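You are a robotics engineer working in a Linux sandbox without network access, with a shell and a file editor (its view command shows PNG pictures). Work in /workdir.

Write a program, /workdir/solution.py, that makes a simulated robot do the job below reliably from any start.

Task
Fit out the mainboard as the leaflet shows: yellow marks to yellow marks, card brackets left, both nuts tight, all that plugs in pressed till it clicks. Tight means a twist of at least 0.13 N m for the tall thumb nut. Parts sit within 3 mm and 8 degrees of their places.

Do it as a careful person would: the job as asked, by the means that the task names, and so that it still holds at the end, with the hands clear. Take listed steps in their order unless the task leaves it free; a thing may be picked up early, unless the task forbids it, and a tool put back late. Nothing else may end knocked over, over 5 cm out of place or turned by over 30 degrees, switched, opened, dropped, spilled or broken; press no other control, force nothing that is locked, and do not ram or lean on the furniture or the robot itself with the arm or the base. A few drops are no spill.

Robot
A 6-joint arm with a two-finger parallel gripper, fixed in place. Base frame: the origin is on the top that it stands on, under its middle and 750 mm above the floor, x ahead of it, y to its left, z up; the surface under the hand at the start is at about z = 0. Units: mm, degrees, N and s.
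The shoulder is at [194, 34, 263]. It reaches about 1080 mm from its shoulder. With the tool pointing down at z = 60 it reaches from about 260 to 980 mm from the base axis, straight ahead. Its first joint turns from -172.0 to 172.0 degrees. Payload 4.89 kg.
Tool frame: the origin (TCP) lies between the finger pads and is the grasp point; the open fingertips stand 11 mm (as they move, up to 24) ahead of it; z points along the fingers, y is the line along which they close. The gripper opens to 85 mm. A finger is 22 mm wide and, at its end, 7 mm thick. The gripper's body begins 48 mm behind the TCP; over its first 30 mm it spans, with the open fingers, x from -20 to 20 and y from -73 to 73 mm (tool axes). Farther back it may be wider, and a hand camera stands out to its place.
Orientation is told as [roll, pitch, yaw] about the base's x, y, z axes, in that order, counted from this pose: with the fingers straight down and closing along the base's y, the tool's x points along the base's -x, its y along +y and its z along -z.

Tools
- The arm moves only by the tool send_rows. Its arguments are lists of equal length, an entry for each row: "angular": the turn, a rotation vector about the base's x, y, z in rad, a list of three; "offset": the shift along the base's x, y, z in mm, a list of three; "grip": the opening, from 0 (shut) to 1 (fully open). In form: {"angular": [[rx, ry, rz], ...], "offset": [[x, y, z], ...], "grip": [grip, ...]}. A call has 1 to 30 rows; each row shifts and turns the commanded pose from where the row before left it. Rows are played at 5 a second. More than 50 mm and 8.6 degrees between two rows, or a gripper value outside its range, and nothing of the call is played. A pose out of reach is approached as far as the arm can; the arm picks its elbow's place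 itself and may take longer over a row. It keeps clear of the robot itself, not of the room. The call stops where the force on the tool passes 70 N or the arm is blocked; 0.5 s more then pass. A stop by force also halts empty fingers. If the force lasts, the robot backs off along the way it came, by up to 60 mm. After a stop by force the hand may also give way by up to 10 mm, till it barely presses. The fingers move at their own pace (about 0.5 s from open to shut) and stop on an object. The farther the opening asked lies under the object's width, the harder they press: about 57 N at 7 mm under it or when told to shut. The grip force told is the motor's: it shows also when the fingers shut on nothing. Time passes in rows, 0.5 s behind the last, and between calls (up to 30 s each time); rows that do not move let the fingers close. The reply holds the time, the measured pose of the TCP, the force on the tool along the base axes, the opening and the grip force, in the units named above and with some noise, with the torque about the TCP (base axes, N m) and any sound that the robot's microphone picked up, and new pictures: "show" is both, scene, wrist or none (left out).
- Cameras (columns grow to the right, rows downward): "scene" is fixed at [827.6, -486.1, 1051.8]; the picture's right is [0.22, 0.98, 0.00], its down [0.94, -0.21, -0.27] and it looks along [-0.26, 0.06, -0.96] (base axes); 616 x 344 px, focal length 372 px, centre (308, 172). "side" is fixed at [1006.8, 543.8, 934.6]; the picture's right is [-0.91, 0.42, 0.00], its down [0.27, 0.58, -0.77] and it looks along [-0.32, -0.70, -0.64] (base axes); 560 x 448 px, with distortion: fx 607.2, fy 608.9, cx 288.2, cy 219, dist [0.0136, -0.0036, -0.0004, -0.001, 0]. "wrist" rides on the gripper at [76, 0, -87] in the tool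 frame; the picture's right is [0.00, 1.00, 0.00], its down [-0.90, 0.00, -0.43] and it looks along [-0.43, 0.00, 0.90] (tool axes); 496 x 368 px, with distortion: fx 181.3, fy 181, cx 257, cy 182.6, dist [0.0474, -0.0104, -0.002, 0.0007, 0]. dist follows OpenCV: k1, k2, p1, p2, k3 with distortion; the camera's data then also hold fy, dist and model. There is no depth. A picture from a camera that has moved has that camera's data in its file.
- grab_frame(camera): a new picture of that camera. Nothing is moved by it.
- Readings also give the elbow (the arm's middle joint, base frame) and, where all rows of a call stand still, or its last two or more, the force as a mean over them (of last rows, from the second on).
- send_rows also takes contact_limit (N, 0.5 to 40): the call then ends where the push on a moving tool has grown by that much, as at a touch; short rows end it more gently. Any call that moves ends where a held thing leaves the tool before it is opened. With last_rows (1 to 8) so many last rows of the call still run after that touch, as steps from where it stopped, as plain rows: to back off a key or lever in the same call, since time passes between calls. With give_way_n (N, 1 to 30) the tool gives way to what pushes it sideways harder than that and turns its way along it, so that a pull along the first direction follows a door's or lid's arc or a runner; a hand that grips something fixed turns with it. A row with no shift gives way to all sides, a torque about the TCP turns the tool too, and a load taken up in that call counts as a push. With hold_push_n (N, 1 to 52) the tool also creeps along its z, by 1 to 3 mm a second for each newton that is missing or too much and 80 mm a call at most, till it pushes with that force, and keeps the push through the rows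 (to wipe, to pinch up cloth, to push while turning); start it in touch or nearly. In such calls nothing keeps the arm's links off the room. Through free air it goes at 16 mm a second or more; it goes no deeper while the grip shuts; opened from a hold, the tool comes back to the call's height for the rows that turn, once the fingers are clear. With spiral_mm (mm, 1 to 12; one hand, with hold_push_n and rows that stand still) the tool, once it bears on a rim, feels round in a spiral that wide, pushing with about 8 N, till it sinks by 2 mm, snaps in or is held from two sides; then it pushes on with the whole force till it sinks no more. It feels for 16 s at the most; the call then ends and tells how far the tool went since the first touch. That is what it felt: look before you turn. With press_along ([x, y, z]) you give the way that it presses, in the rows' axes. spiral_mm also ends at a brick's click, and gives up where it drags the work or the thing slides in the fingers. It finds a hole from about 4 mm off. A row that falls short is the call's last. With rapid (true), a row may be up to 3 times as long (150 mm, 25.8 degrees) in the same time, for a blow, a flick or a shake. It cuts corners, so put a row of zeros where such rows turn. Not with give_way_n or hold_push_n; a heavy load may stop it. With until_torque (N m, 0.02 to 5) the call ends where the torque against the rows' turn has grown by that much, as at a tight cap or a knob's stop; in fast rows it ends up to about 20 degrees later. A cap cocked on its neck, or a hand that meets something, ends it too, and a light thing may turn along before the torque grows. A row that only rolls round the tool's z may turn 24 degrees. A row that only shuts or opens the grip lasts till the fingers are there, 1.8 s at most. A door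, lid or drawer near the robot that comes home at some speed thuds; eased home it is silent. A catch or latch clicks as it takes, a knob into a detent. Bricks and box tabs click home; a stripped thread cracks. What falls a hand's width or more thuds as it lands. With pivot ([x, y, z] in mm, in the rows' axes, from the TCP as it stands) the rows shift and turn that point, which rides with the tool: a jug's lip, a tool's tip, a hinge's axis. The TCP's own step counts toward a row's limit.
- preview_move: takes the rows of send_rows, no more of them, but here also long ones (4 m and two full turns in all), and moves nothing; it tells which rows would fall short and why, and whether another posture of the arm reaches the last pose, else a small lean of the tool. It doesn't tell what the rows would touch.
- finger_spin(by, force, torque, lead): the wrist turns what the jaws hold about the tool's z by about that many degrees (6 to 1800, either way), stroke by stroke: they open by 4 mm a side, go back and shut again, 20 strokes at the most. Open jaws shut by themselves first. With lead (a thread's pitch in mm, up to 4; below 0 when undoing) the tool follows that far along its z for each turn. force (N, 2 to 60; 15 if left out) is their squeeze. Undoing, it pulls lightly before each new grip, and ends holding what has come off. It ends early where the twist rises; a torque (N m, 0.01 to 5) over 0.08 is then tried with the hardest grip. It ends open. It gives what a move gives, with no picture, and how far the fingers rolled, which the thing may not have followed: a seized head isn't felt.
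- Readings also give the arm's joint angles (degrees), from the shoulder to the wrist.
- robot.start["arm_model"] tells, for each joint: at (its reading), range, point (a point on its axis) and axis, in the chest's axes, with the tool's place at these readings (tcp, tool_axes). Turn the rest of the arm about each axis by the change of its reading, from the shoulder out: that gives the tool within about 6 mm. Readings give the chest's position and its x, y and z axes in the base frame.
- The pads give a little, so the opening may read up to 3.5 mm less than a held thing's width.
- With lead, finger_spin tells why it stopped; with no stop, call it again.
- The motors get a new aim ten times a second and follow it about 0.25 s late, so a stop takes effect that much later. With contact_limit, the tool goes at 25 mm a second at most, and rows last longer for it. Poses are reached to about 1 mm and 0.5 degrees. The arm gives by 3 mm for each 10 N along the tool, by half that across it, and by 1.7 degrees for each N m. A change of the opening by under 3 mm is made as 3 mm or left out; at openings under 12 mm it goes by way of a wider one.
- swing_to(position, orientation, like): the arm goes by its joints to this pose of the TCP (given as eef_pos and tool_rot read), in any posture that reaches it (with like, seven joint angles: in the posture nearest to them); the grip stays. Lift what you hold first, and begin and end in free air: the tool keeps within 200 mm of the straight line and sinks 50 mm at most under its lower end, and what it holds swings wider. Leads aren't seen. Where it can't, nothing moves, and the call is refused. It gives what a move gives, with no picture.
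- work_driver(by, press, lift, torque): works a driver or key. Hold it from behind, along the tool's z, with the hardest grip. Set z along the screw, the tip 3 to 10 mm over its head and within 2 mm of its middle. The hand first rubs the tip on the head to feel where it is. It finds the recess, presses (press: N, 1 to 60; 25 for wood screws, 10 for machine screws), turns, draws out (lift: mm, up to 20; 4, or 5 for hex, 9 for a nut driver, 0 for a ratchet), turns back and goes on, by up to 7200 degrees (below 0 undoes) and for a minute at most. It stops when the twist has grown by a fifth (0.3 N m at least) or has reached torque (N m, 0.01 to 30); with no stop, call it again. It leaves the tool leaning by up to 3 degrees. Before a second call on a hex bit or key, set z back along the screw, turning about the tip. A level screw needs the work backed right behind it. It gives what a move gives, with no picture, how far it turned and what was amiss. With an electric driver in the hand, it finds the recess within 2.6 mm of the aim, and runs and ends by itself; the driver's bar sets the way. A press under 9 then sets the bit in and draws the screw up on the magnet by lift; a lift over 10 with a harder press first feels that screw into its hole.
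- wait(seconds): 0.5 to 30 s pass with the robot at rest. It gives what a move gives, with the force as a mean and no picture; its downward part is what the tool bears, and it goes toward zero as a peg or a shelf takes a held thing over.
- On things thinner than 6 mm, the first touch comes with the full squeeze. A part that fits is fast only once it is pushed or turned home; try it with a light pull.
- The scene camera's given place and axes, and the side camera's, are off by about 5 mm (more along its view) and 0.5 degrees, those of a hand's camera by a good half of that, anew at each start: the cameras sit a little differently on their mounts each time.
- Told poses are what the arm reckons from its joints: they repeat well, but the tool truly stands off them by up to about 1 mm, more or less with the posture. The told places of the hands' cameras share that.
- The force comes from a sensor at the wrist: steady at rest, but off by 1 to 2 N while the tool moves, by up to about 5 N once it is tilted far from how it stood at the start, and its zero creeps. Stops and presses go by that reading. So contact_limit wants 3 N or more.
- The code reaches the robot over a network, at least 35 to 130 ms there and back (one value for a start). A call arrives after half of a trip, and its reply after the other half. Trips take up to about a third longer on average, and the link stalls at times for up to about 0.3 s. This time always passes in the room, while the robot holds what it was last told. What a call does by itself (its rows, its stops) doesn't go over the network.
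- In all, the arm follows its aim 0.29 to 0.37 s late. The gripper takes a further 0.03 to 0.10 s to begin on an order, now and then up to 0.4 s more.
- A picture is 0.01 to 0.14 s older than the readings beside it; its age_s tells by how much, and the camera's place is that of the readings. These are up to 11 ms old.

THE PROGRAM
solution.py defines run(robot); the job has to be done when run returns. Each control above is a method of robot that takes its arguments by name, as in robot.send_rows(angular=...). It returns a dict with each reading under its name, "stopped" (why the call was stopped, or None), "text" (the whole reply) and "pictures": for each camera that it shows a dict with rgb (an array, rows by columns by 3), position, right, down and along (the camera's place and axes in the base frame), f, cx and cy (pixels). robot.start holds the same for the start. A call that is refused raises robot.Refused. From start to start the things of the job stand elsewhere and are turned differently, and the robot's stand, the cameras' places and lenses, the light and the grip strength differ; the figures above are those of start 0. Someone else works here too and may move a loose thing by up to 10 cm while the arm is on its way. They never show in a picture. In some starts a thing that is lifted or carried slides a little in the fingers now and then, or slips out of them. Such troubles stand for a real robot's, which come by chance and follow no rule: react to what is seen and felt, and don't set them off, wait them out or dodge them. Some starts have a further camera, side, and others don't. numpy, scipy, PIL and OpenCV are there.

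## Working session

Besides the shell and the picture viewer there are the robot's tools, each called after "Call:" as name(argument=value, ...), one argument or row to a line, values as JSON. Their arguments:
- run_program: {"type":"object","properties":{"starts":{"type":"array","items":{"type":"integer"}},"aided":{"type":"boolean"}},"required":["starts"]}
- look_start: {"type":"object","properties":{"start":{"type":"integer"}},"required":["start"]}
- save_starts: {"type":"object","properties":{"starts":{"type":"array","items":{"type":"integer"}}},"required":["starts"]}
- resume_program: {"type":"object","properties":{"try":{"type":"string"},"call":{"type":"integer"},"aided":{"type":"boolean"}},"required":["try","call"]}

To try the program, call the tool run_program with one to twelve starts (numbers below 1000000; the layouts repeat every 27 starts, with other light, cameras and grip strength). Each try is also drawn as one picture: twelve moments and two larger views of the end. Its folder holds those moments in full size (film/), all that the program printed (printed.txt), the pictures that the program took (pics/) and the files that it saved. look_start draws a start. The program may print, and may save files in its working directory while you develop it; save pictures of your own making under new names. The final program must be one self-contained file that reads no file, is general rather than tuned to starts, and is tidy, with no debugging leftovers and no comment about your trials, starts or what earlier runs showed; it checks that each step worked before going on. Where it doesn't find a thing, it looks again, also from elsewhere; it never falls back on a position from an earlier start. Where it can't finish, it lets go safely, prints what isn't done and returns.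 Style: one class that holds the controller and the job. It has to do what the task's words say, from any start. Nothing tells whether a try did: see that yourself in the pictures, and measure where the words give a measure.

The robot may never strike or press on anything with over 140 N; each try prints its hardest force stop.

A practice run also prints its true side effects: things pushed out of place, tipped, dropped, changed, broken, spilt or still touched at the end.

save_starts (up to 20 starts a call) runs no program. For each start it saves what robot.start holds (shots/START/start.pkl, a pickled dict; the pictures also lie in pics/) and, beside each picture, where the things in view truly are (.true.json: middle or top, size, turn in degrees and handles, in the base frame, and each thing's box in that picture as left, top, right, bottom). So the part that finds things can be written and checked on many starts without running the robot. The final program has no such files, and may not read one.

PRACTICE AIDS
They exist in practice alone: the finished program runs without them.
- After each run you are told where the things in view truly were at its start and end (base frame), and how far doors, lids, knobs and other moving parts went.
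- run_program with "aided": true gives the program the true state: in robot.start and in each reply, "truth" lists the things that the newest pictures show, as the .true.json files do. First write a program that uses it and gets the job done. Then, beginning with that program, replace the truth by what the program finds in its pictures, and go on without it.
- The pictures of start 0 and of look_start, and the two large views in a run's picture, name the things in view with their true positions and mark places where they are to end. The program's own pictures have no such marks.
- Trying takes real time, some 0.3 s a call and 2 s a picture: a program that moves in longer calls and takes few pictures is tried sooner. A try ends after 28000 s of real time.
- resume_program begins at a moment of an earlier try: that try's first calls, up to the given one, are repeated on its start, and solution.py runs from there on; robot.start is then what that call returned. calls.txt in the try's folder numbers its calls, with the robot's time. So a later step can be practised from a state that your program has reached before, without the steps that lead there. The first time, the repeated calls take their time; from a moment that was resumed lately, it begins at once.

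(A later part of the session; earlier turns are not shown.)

View /workdir/v/a.png

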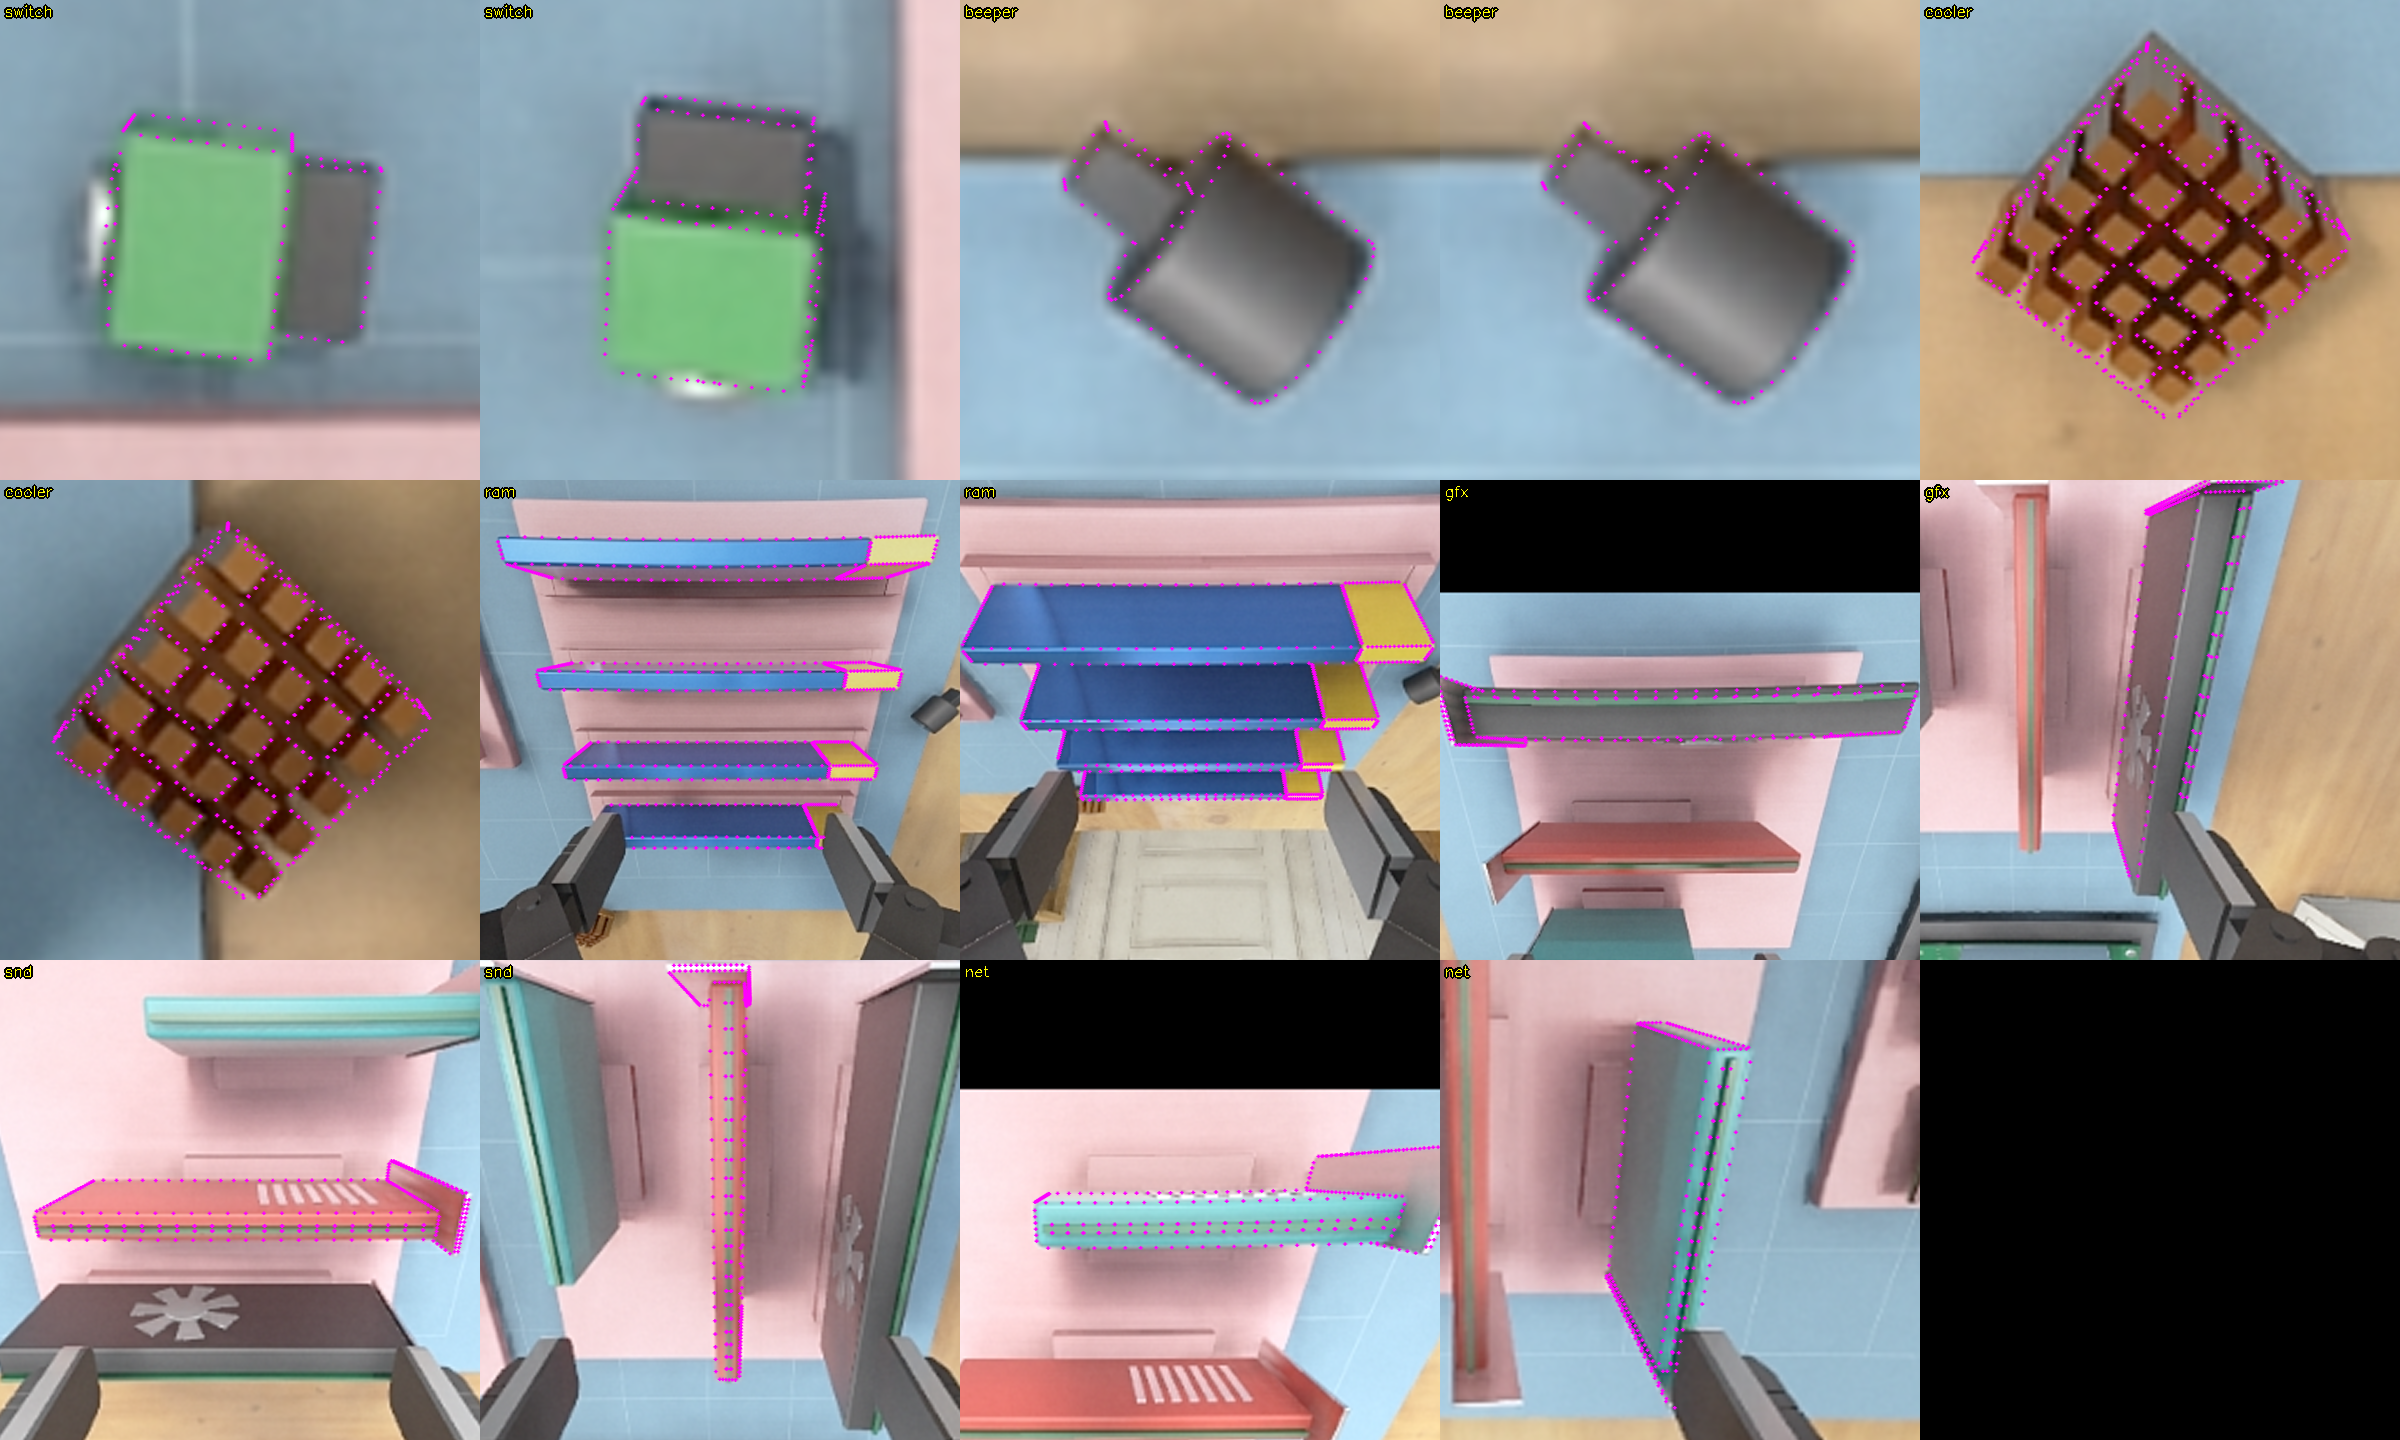

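```bash
cd /workdir && ls && wc -l src/*.py *.py
```

```text
__pycache__
ba.py
ba1.py
cal6.pkl
d6.py
dev.py
m1.py
m2.py
pfit.py
pics
rect.py
runs
sheet.py
shots
solution.py
src
start0
up.py
v
xlib.py
  342 src/a_geometry.py
   23 ba.py
   31 ba1.py
   32 d6.py
   26 dev.py
   19 m1.py
   13 m2.py
   39 pfit.py
   24 rect.py
    9 sheet.py
   33 solution.py
    6 up.py
   47 xlib.py
  644 total
```

```bash
cd /workdir && cat src/a_geometry.py
```

```text
"""Fits out a mainboard as its leaflet shows.

Every part is a small model made of boxes and rods. The hand camera is calibrated on the board,
parts are found by fitting their edges to its pictures, and each one is looked at again in the
fingers before it is lowered into its seat by feel. Units are mm, degrees and N.
"""
from collections import namedtuple
from types import SimpleNamespace as Record

import cv2
import numpy as np
from scipy import ndimage, optimize
from scipy.spatial import cKDTree
from scipy.spatial.transform import Rotation

# ---------------------------------------------------------------- poses (4 x 4 matrices)

UP = np.array([0.0, 0.0, 1.0])


def shift(x=0.0, y=0.0, z=0.0):
    pose = np.eye(4)
    pose[:3, 3] = x, y, z
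    return pose


def turn(axis, degrees):
    pose = np.eye(4)
    pose[:3, :3] = Rotation.from_euler(axis, degrees, degrees=True).as_matrix()
    return pose


def place(x, y, z, yaw=0.0):
    return shift(x, y, z) @ turn("z", yaw)


def inverse(pose):
    return np.linalg.inv(pose)


def carry(pose, points):
    return np.asarray(points, float) @ pose[:3, :3].T + pose[:3, 3]


def nudged(pose, step, about=None):
    """The pose shifted by step[:3] and turned by step[3:] (degrees) about a point."""
    about = pose[:3, 3] if about is None else about
    rotation = Rotation.from_rotvec(step[3:6], degrees=True).as_matrix()
    moved = np.eye(4)
    moved[:3, :3] = rotation @ pose[:3, :3]
    moved[:3, 3] = rotation @ (pose[:3, 3] - about) + about + step[:3]
    return moved


def difference(start, end):
    """The step that nudges one pose into another."""
    rotation = Rotation.from_matrix(end[:3, :3] @ start[:3, :3].T)
    return np.r_[end[:3, 3] - start[:3, 3], rotation.as_rotvec(degrees=True)]


def length(vectors):
    return np.linalg.norm(vectors, axis=-1)


def unit(vectors):
    return vectors / np.maximum(length(vectors), 1e-9)[..., None]


def heading(vector):
    return float(np.degrees(np.arctan2(vector[1], vector[0])))


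def wrap(degrees, period=360.0):
    return (degrees + period / 2) % period - period / 2


def lean(pose):
    """How far a pose's z axis stands off the vertical."""
    return float(np.degrees(np.arccos(np.clip(pose[2, 2], -1, 1))))


# ---------------------------------------------------------------- shapes

Solid = namedtuple("Solid", "round middle half bore tint edges")


def box(width, depth, low, high, x=0.0, y=0.0, bore=None, tint=None, edges="all"):
    """A block, or with a bore (width, depth) a rim. edges: which of them show in pictures."""
    return Solid(False, np.array([x, y, (low + high) / 2]),
                 np.array([width, depth, high - low]) / 2,
                 None if bore is None else np.array(bore) / 2, tint, edges)


def rod(diameter, low, high, x=0.0, y=0.0, bore=None, tint=None, edges="all"):
    """An upright cylinder, or with a bore a tube."""
    bore = None if bore is None else (bore, bore)
    return box(diameter, diameter, low, high, x, y, bore, tint, edges)._replace(round=True)


def distance(solids, points):
    """Signed distance from points to the nearest of the solids."""
    nearest = np.full(points.shape[:-1], np.inf)
    for solid in solids:
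        local = np.abs(points - solid.middle)
        if solid.round:
            radius = np.hypot(local[..., 0], local[..., 1])
            out = np.stack([radius - solid.half[0], local[..., 2] - solid.half[2]], -1)
        else:
            out = local - solid.half
        gap = length(np.maximum(out, 0)) + np.minimum(out.max(-1), 0)
        if solid.bore is not None:
            inside = solid.bore[0] - radius if solid.round else (solid.bore - local[..., :2]).min(-1)
            gap = np.maximum(gap, inside)
        nearest = np.minimum(nearest, gap)
    return nearest


def crossing(is_round, half, starts, rays):
    """Where rays enter and leave a box or an upright cylinder that lies about the origin."""
    rays = np.where(np.abs(rays) < 1e-9, 1e-9, rays)
    first, second = (-half - starts) / rays, (half - starts) / rays
    enter, leave = np.minimum(first, second).max(-1), np.maximum(first, second).min(-1)
    if is_round:
        a = (rays[:, :2] ** 2).sum(-1)
        b = (rays[:, :2] * starts[:, :2]).sum(-1)
        c = (starts[:, :2] ** 2).sum(-1) - half[0] ** 2
        root = np.sqrt(np.maximum(b * b - a * c, 0))
        enter, leave = np.maximum(enter, (-b - root) / a), np.minimum(leave, (-b + root) / a)
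    return enter, leave


def hidden(solids, points, eye):
    """Which points the solids hide from the eye."""
    covered = np.zeros(len(points), bool)
    rays = eye - points
    for solid in solids:
        starts = points - solid.middle
        enter, leave = crossing(solid.round, np.maximum(solid.half - 0.06, 0.01), starts, rays)
        enter, leave = np.maximum(enter, 0), np.minimum(leave, 1)
        hit = leave > enter
        if solid.bore is not None and hit.any():
            free_from, free_to = crossing(solid.round, np.r_[solid.bore + 0.06, 1e4], starts, rays)
            hit &= (free_from > enter) | (free_to < leave)
        covered |= hit
    return covered


def stroke(start, end):
    """Points along a straight edge, as rows of point, direction and the length each stands for."""
    start, end = np.asarray(start, float), np.asarray(end, float)
    size = length(end - start)
    if size < 2.4:
        return np.zeros((0, 7))
    count = int(np.clip(size / 1.3, 2, 22))
    margin = min(0.8 / size, 0.2)
    along = margin + (1 - 2 * margin) * (np.arange(count) + 0.5) / count
    rest = np.r_[(end - start) / size, min(size / count, 2.5)]
    return np.c_[start + np.outer(along, end - start), np.tile(rest, (count, 1))]


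def outline(is_round, middle, half, z):
    if is_round:
        count = int(np.clip(half[0] * 4.8, 12, 48))
        angle = np.arange(count) * 2 * np.pi / count
        cos, sin, zero = np.cos(angle), np.sin(angle), np.zeros(count)
        share = min(2 * np.pi * half[0] / count, 2.5)
        return np.c_[middle[0] + half[0] * cos, middle[1] + half[0] * sin, zero + z,
                     -sin, cos, zero, zero + share]
    return polygon([(middle[0] + i * half[0], middle[1] + j * half[1])
                    for i, j in ((1, 1), (-1, 1), (-1, -1), (1, -1))], z)


def polygon(corners, z):
    return np.vstack([stroke((*a, z), (*b, z)) for a, b in zip(corners, corners[1:] + corners[:1])])


def shape(solids, marks=()):
    """A model: its solids, its fixed edges, its corners and its middle."""
    edges, corners = list(marks), []
    for solid in solids:
        low, high = solid.middle[2] - solid.half[2], solid.middle[2] + solid.half[2]
        if solid.round:
            foot = outline(True, solid.middle, solid.half, 0)[:, :2]
        else:
            foot = solid.middle[:2] + solid.half[:2] * np.array([(1, 1), (-1, 1), (-1, -1), (1, -1)])
        corners += [(*point, z) for point in foot for z in (low, high)]
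        for z in {"all": (high, low), "top": (high,), "none": ()}[solid.edges]:
            edges += [outline(solid.round, solid.middle, half, z)
                      for half in (solid.half, solid.bore) if half is not None]
        if solid.edges == "all" and not solid.round:
            edges += [stroke((*point, low), (*point, high)) for point in foot]
    corners = np.array(corners)
    middle = (corners.min(0) + corners.max(0)) / 2
    return Record(solids=solids, edges=np.vstack(edges + [np.zeros((0, 7))]), corners=corners,
                  middle=middle, radius=length(corners - middle).max())


def edges_from(model, eye):
    """The model's edges, with the flanks of its rods as they show from the eye."""
    edges = [model.edges]
    for solid in model.solids:
        toward = (eye - solid.middle)[:2]
        if solid.round and solid.edges == "all" and length(toward) > solid.half[0] + 1:
            spread = np.arccos(solid.half[0] / length(toward))
            for angle in np.arctan2(toward[1], toward[0]) + np.array([spread, -spread]):
                foot = solid.middle + solid.half[0] * np.array([np.cos(angle), np.sin(angle), 0])
                edges.append(stroke(foot - solid.half * UP, foot + solid.half * UP))
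    return np.vstack(edges)


# ---------------------------------------------------------------- pictures


def project(view, points):
    """Pixel (column, row) of each point; far outside the picture if it can't be seen."""
    local = (np.asarray(points, float) - view.pose[:3, 3]) @ view.pose[:3, :3]
    depth = np.maximum(local[..., 2], 1e-3)
    x, y = np.clip(local[..., 0] / depth, -2, 2), np.clip(local[..., 1] / depth, -2, 2)
    k1, k2, p1, p2, k3 = view.distortion
    r2 = x * x + y * y
    gain = 1 + r2 * (k1 + r2 * (k2 + r2 * k3))
    flat = np.stack([x * gain + 2 * p1 * x * y + p2 * (r2 + 2 * x * x),
                     y * gain + p1 * (r2 + 2 * y * y) + 2 * p2 * x * y], -1)
    return np.where((r2 < 4)[..., None], flat * view.focal + view.centre, -1e4)


def sight(view, pixels):
    """The direction in which each pixel looks."""
    matrix = np.diag([*view.focal, 1.0])
    matrix[:2, 2] = view.centre
    flat = cv2.undistortPoints(np.asarray(pixels, float).reshape(-1, 1, 2), matrix, view.distortion)
    return unit(np.c_[flat[:, 0], np.ones(len(flat))] @ view.pose[:3, :3].T)


def on_level(view, pixels, z):
    rays = sight(view, pixels)
    return view.pose[:3, 3] + rays * (z - view.pose[2, 3]) / rays[:, 2:]


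def sample(image, pixels, smoothly=cv2.INTER_LINEAR):
    """The image's values at any array of pixels."""
    flat = pixels.reshape(-1, 2).astype(np.float32)
    padded = np.zeros((max(1, -(-len(flat) // 1024)) * 1024, 2), np.float32)
    padded[:len(flat)] = flat
    values = cv2.remap(image, padded.reshape(-1, 1024, 2), None, smoothly,
                       borderMode=cv2.BORDER_REPLICATE)
    values = values.reshape((-1,) + image.shape[2:])[:len(flat)]
    return values.reshape(pixels.shape[:-1] + image.shape[2:])


def framed(view, pixels, margin=3):
    rows, columns = view.image.shape[:2]
    return ((pixels > margin) & (pixels < (columns - 1 - margin, rows - 1 - margin))).all(-1)


def in_sight(view, points, others=()):
    """Which points lie in the picture with neither the hand nor other things before them."""
    seen = framed(view, project(view, points))
    for model, pose in list(view.blockers) + list(others):
        back = inverse(pose)
        seen &= ~hidden(model.solids, carry(back, points), carry(back, view.pose[:3, 3]))
    return seen


def visible_edges(view, model, pose, others=()):
    eye = carry(inverse(pose), view.pose[:3, 3])
    edges = edges_from(model, eye)
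    edges = edges[~hidden(model.solids, edges[:, :3], eye)]
    return edges[in_sight(view, carry(pose, edges[:, :3]), others)]


def drawn(view, edges, pose):
    """Edge points in the room and in the picture, their normals there and their share of it."""
    points = carry(pose, edges[:, :3])
    pixels = project(view, points)
    along = (project(view, points + 0.1 * edges[:, 3:6] @ pose[:3, :3].T) - pixels) / 0.1
    normals = unit(along)[:, ::-1] * (1, -1)
    return points, pixels, normals, np.minimum(length(along) * edges[:, 6], 3.0)


def pixel_rates(view, points):
    """How each point's pixel moves with a shift of the point: points x 2 x 3."""
    pixels = project(view, points)
    return np.stack([project(view, points + 0.1 * axis) - pixels for axis in np.eye(3)], -1) / 0.1


def steps_across(view, pixels, normals, reach):
    """The colour steps met on a short line across each edge point: their offsets and strengths."""
    offsets = np.arange(-reach - 1.5, reach + 1.6, 0.5)
    line = pixels[:, None] + offsets[:, None] * normals[:, None]
    along = (normals[:, ::-1] * (1, -1))[:, None]
    colours = sum(sample(view.image, line + k * along, cv2.INTER_CUBIC) for k in (-0.8, 0, 0.8)) / 3
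    slope = length(colours[:, 2:] - colours[:, :-2])
    before, here, after = slope[:, :-2], slope[:, 1:-1], slope[:, 2:]
    peak = (here >= before) & (here > after)
    fine = 0.25 * (after - before) / np.maximum(2 * here - before - after, 1e-6)
    strongest = ndimage.maximum_filter1d(here, 11, axis=1)
    strength = here ** 2 / (here ** 2 + 7.0 ** 2 + (0.3 * strongest) ** 2)
    return offsets[2:-2] + np.where(peak, fine, 0), np.where(peak, strength, 0)


def fit_edges(views, model, pose, doubt, reach=(4.0, 2.0), others=(), prior=None):
    """Moves a pose till the model's edges lie on the pictures' edges.

    doubt: how far the pose may be off the prior, as three shifts and three turns along the
    room's axes, or as a matrix whose columns are such steps. The score tells which part of
    the edges was found.
    """
    doubt = np.asarray(doubt, float)
    doubt = np.diag(doubt) if doubt.ndim == 1 else doubt
    centring = shift(*model.middle)
    pose = pose @ centring
    prior = pose if prior is None else prior @ centring
    for span in reach:
        rates, offsets, strengths, shares = [], [], [], []
        for view in views:
            placed = pose @ inverse(centring)
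            points, pixels, normals, share = drawn(
                view, visible_edges(view, model, placed, others), placed)
            push = np.einsum("ni,nij->nj", normals, pixel_rates(view, points))
            rates.append(np.c_[push, np.radians(np.cross(points - pose[:3, 3], push))])
            offset, strength = steps_across(view, pixels, normals, span + 1)
            offsets.append(offset), strengths.append(strength), shares.append(share)
        rates, offsets, strengths, shares = map(np.concatenate, (rates, offsets, strengths, shares))
        if len(shares) < 8:
            return Record(pose=pose @ inverse(centring), score=0.0, seen=0.0, spread=doubt)
        back = difference(pose, prior)
        step = back - doubt @ np.linalg.lstsq(doubt, back, rcond=1e-6)[0]
        basis = rates @ doubt
        for width in np.geomspace(span * 0.6, max(span * 0.2, 0.45), 7):
            moved = (rates @ step)[:, None]
            votes = strengths * np.exp(-0.5 * ((offsets - moved) / width) ** 2)
            total = votes.sum(1)
            aims = (votes * offsets).sum(1) / np.maximum(total, 1e-9)
            weights = shares * total / (total + 0.25) / (12 * width ** 2)
            normal = basis.T @ (basis * weights[:, None]) + np.eye(doubt.shape[1])
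            step = back + doubt @ np.linalg.solve(normal, basis.T @ (weights * (aims - rates @ back)))
        pose = nudged(pose, step)
    misses = offsets - (rates @ step)[:, None]
    found = (strengths * np.exp(-0.5 * (misses / 0.7) ** 2)).max(1)
    return Record(pose=pose @ inverse(centring), score=float(found @ shares / shares.sum()),
                  seen=float(shares.sum()), spread=doubt @ np.linalg.cholesky(inverse(normal)))
```

```bash
cd /workdir && cat dev.py pfit.py xlib.py d6.py; ls runs
```

```text
"offline helpers on top of src/"
import glob, pickle, sys, time
for f in sorted(glob.glob('/workdir/src/[a-d]_*.py')): exec(compile(open(f).read(),f,'exec'))
def mkview(p,blockers=()):
    T=np.eye(4); R=np.array([p['right'],p['down'],p['along']]).T; u,s,v=np.linalg.svd(R); T[:3,:3]=u@v; T[:3,3]=p['position']
    return Record(pose=T,focal=np.array([p['f'],p.get('fy',p['f'])]),centre=np.array([p['cx'],p['cy']])-.5,distortion=np.array(p.get('dist',[0]*5),float),image=p['rgb'].astype(np.float32),blockers=list(blockers))
def overlay(view,items,t=None,half=None,size=480,gamma=.8,others=()):
    m,T=items[0]
    t=carry(T,m.middle) if t is None else np.array(t,float); half=half or m.radius*1.15+3
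    uv=project(view,t); d=(t-view.pose[:3,3])@view.pose[:3,2]; s=size/(2*half*view.focal[0]/d)
    M=np.array([[s,0,size/2-s*uv[0]],[0,s,size/2-s*uv[1]]])
    im=cv2.warpAffine(view.image,M,(size,size),flags=cv2.INTER_CUBIC); im=(255*(np.clip(im,0,255)/255)**gamma).astype(np.uint8)
    for k,(m,T) in enumerate(items):
        e=visible_edges(view,m,T,others)
        for q in project(view,carry(T,e[:,:3])):
            q=(q-uv)*s+size/2
            if np.abs(q).max()<5000: cv2.circle(im,(int(q[0]*8),int(q[1]*8)),10,[(255,0,255),(255,0,0),(0,255,255)][k%3],-1,cv2.LINE_AA,3)
    return im
def grid(ims,n,name):
    ims=list(ims)
    while len(ims)%n: ims.append(ims[0]*0)
    cv2.imwrite(name,np.vstack([np.hstack(ims[i:i+n]) for i in range(0,len(ims),n)])[...,::-1])
def label(im,t,y=16):
    im=np.ascontiguousarray(im); cv2.putText(im,str(t),(4,y),0,.5,(0,0,0),3); cv2.putText(im,str(t),(4,y),0,.5,(255,255,0),1); return im
def desc(T): 
    return f"{np.round(T[:3,3],2)} yaw {heading(T[:3,0]):.1f} lean {lean(T):.1f}"
"fit model parameters and pose over many views"
from dev import *
def pfit(views,make,par,posef,reach=(3,2,1.5,1.5,1.5),sig=None,others=()):
    "par: dict name->value; make(par)->model; posef(par)->pose"
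    names=list(par); x0=np.array([par[n] for n in names],float); x=x0.copy(); sig=np.array([(sig or {}).get(n,2.) for n in names])
    P=lambda x:Record(**dict(zip(names,x)))
    for span in reach:
        J=[];O=[];S=[];W=[]
        m=make(P(x));T=posef(P(x)); pert=[(make(P(x+1e-3*e)),posef(P(x+1e-3*e))) for e in np.eye(len(x))]
        for v in views:
            eye=carry(inverse(T),v.pose[:3,3]); E=edges_from(m,eye)
            ok=~hidden(m.solids,E[:,:3],eye)&in_sight(v,carry(T,E[:,:3]),others)
            if ok.sum()<3: continue
            pts,px,n,sh=drawn(v,E[ok],T); j=[]
            for m2,T2 in pert:
                E2=edges_from(m2,carry(inverse(T2),v.pose[:3,3]))
                j.append(((project(v,carry(T2,E2[ok,:3]))-px)*n).sum(1)/1e-3 if len(E2)==len(E) else np.zeros(len(px)))
            o,s=steps_across(v,px,n,span+1); J.append(np.array(j).T);O.append(o);S.append(s);W.append(sh)
        J,O,S,W=map(np.concatenate,(J,O,S,W)); st=np.zeros(len(x))
        for w in np.geomspace(span*.6,.45,7):
            votes=S*np.exp(-.5*((O-(J@st)[:,None])/w)**2); tot=votes.sum(1); aim=(votes*O).sum(1)/np.maximum(tot,1e-9); ww=W*tot/(tot+.25)/(12*w*w)
            H=J.T@(J*ww[:,None])+np.diag(1/sig**2); st=np.linalg.solve(H,J.T@(ww*aim)+(x0-x)/sig**2)
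        x+=st
    sd=np.sqrt(np.diag(np.linalg.inv(H))); f=(S*np.exp(-.5*((O-(J@st)[:,None])/.7)**2)).max(1)
    print(f'score {f@W/W.sum():.2f} ',' '.join(f'{n}={a:.2f}'+(f'(±{s:.1f})' if s>.25 else '') for n,a,s in zip(names,x,sd)))
    return make(P(x)),posef(P(x))
def load6():
    import d6
    hand=shape([box(23,14,-40,12,y=s*49) for s in(1,-1)]+[box(40,150,-100,-28)])
    V={}
    for k,ps in d6.V.items():
        V[k]=[]
        for p in ps:
            v=mkview(p); c=np.eye(4); c[:3,:3]=np.array([[0,1,0],[-.9028,0,-.43],[-.43,0,.9028]]).T; c[:3,3]=(76.2,0,-85.8)
            v.blockers=[(hand,v.pose@inverse(c))]; V[k].append(v)
    return V
def near(V,t,dmax=190):
    t=np.array([t],float)
    return [v for k in V for v in V[k] if k!='fingers' and length(v.pose[:3,3]-t[0])<dmax and in_sight(v,t)[0] and framed(v,project(v,t),40)[0]]
import numpy as np, pickle, time, cv2
from scipy.spatial.transform import Rotation as Rot
R0=np.diag([-1.,1,-1])
def rot(yaw=0,tilt=0,roll=0):
    "tilt>0 swings the fingers toward where the camera looks"
    return Rot.from_euler('z',yaw,degrees=True).as_matrix()@Rot.from_euler('y',-tilt,degrees=True).as_matrix()@Rot.from_euler('x',roll,degrees=True).as_matrix()@R0
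class X:
    def __init__(s,robot):
        s.r=robot; s.take(robot.start); s.g=min(1,robot.start['grip_width']/85); s.log=[]
    def take(s,o):
        s.o=o; s.p=np.array(o['eef_pos'],float); s.R=Rot.from_euler('xyz',o['tool_rot'],degrees=True).as_matrix()@R0
        return o
    def rows(s,p,R,step=45,ang=8):
        d=np.array(p,float)-s.p; w=Rot.from_matrix(R@s.R.T).as_rotvec()
        n=int(max(1,np.ceil(np.linalg.norm(d)/step),np.ceil(np.degrees(np.linalg.norm(w))/ang)))
        return [list(w/n)]*n,[list(d/n)]*n
    def go(s,p,R=None,g=None,step=45,ang=8,still=0,**k):
        R=s.R if R is None else R
        if g is not None: s.g=g
        a,o=s.rows(p,R,step,ang)
        a=a+[[0,0,0]]*still;o=o+[[0,0,0]]*still
        for i in range(0,len(a),30):
            r=s.take(s.r.send_rows(angular=a[i:i+30],offset=o[i:i+30],grip=[s.g]*len(a[i:i+30]),**k))
            if r['stopped']: print('STOP',r['stopped']);break
        return r
    def snap(s,tag,cam='wrist'):
        o=s.r.grab_frame(camera=cam)
        s.log.append((tag,o)); return o
    def save(s,name='log.pkl'):
        pickle.dump(s.log,open(name,'wb'))
CAM=np.array([76,0,-87.])
def view(t,yaw,z,lean=0,tilt=0):
    "TCP pose at height z whose camera sees t at `lean` degrees from the vertical"
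    R=rot(yaw,tilt); c=R@CAM; h=z+c[2]-t[2]
    f=np.array([np.cos(np.radians(yaw)),np.sin(np.radians(yaw)),0])
    cam=np.array([t[0],t[1],z+c[2]])-f*h*np.tan(np.radians(lean))
    return cam-c,R
def hop(x,p,R,zs):
    if np.linalg.norm(np.array(p[:2])-x.p[:2])>3 or np.abs(R-x.R).max()>.05:
        if x.p[2]<zs-3: x.go([x.p[0],x.p[1],zs])
        x.go([p[0],p[1],zs],R)
    return x.go(p,R,still=2)
def turn(x,yaw):
    cur=np.degrees(np.arctan2(-x.R[1,0],-x.R[0,0])); 
    if cur>120: cur-=360
    n=int(abs(yaw-cur)//100)
    for i in range(n): x.go(x.p,rot(cur+(yaw-cur)*(i+1)/(n+1)))
from ba import *
L=pickle.load(open('runs/005_start6/log.pkl','rb'))
d,z,per,M,cnt=pickle.load(open('cal6.pkl','rb'))
ZB=22.7
d=d.copy(); d[:3]-= (ZB-z)*np.array([0,-.43,.9028])
V={}
i=0
for t,o in L:
    p=adj(o['pictures']['wrist'],d)
    if t[0] in('board','boardhi'): p=adj(p,per[i]); i+=1
    V.setdefault(t[0],[]).append(p)
def valid(p,P):
    uv=proj(p,P); dep=(P-p['position'])@p['along']
    return (dep>20)&(uv[...,0]>5)&(uv[...,0]<490)&(uv[...,1]>2)&((uv[...,1]<208)|((np.abs(uv[...,0]-257)<58)&(uv[...,1]<280)))
def med(ps,x0,x1,y0,y1,z,res,maxlean=50,f=np.nanmedian):
    X,Y=np.meshgrid(np.arange(x0,x1,res),np.arange(y0,y1,res),indexing='ij'); P=np.stack([X,Y,X*0+z],-1)
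    S=[]
    for p in ps:
        a=ortho(p,x0,x1,y0,y1,z,res).astype(np.float32); v=P-p['position']
        ok=valid(p,P)&(np.hypot(v[...,0],v[...,1])<-v[...,2]*np.tan(np.radians(maxlean))); a[~ok]=np.nan; S.append(a)
    import warnings; warnings.simplefilter('ignore')
    return np.nan_to_num(f(S,axis=0)).astype(np.uint8)
def ruler(im,x0,y0,res,step=10,o=(0,0),txt=''):
    im=im.copy()
    for a in range(-1000,1000,step):
        i=int(round((a+o[0]-x0)/res)); j=int(round((a+o[1]-y0)/res))
        if 0<=i<im.shape[0]: cv2.line(im,(0,i),(8,i),(255,255,0)); cv2.putText(im,str(a),(9,i+4),0,.4,(255,255,0))
        if 0<=j<im.shape[1]: cv2.line(im,(j,0),(j,8),(255,255,0)); cv2.putText(im,str(a),(j-10,20),0,.4,(255,255,0))
    cv2.putText(im,txt,(40,im.shape[0]-10),0,.7,(255,0,0),2)
    return im
L2=pickle.load(open('runs/006_start6/log.pkl','rb'))
for t,o in L2: V.setdefault('t'+t[0] if t[0]=='board' else t[0],[]).append(adj(o['pictures']['wrist'],d))
002_start1
004_start0
005_start6
006_start6
007_start6
```

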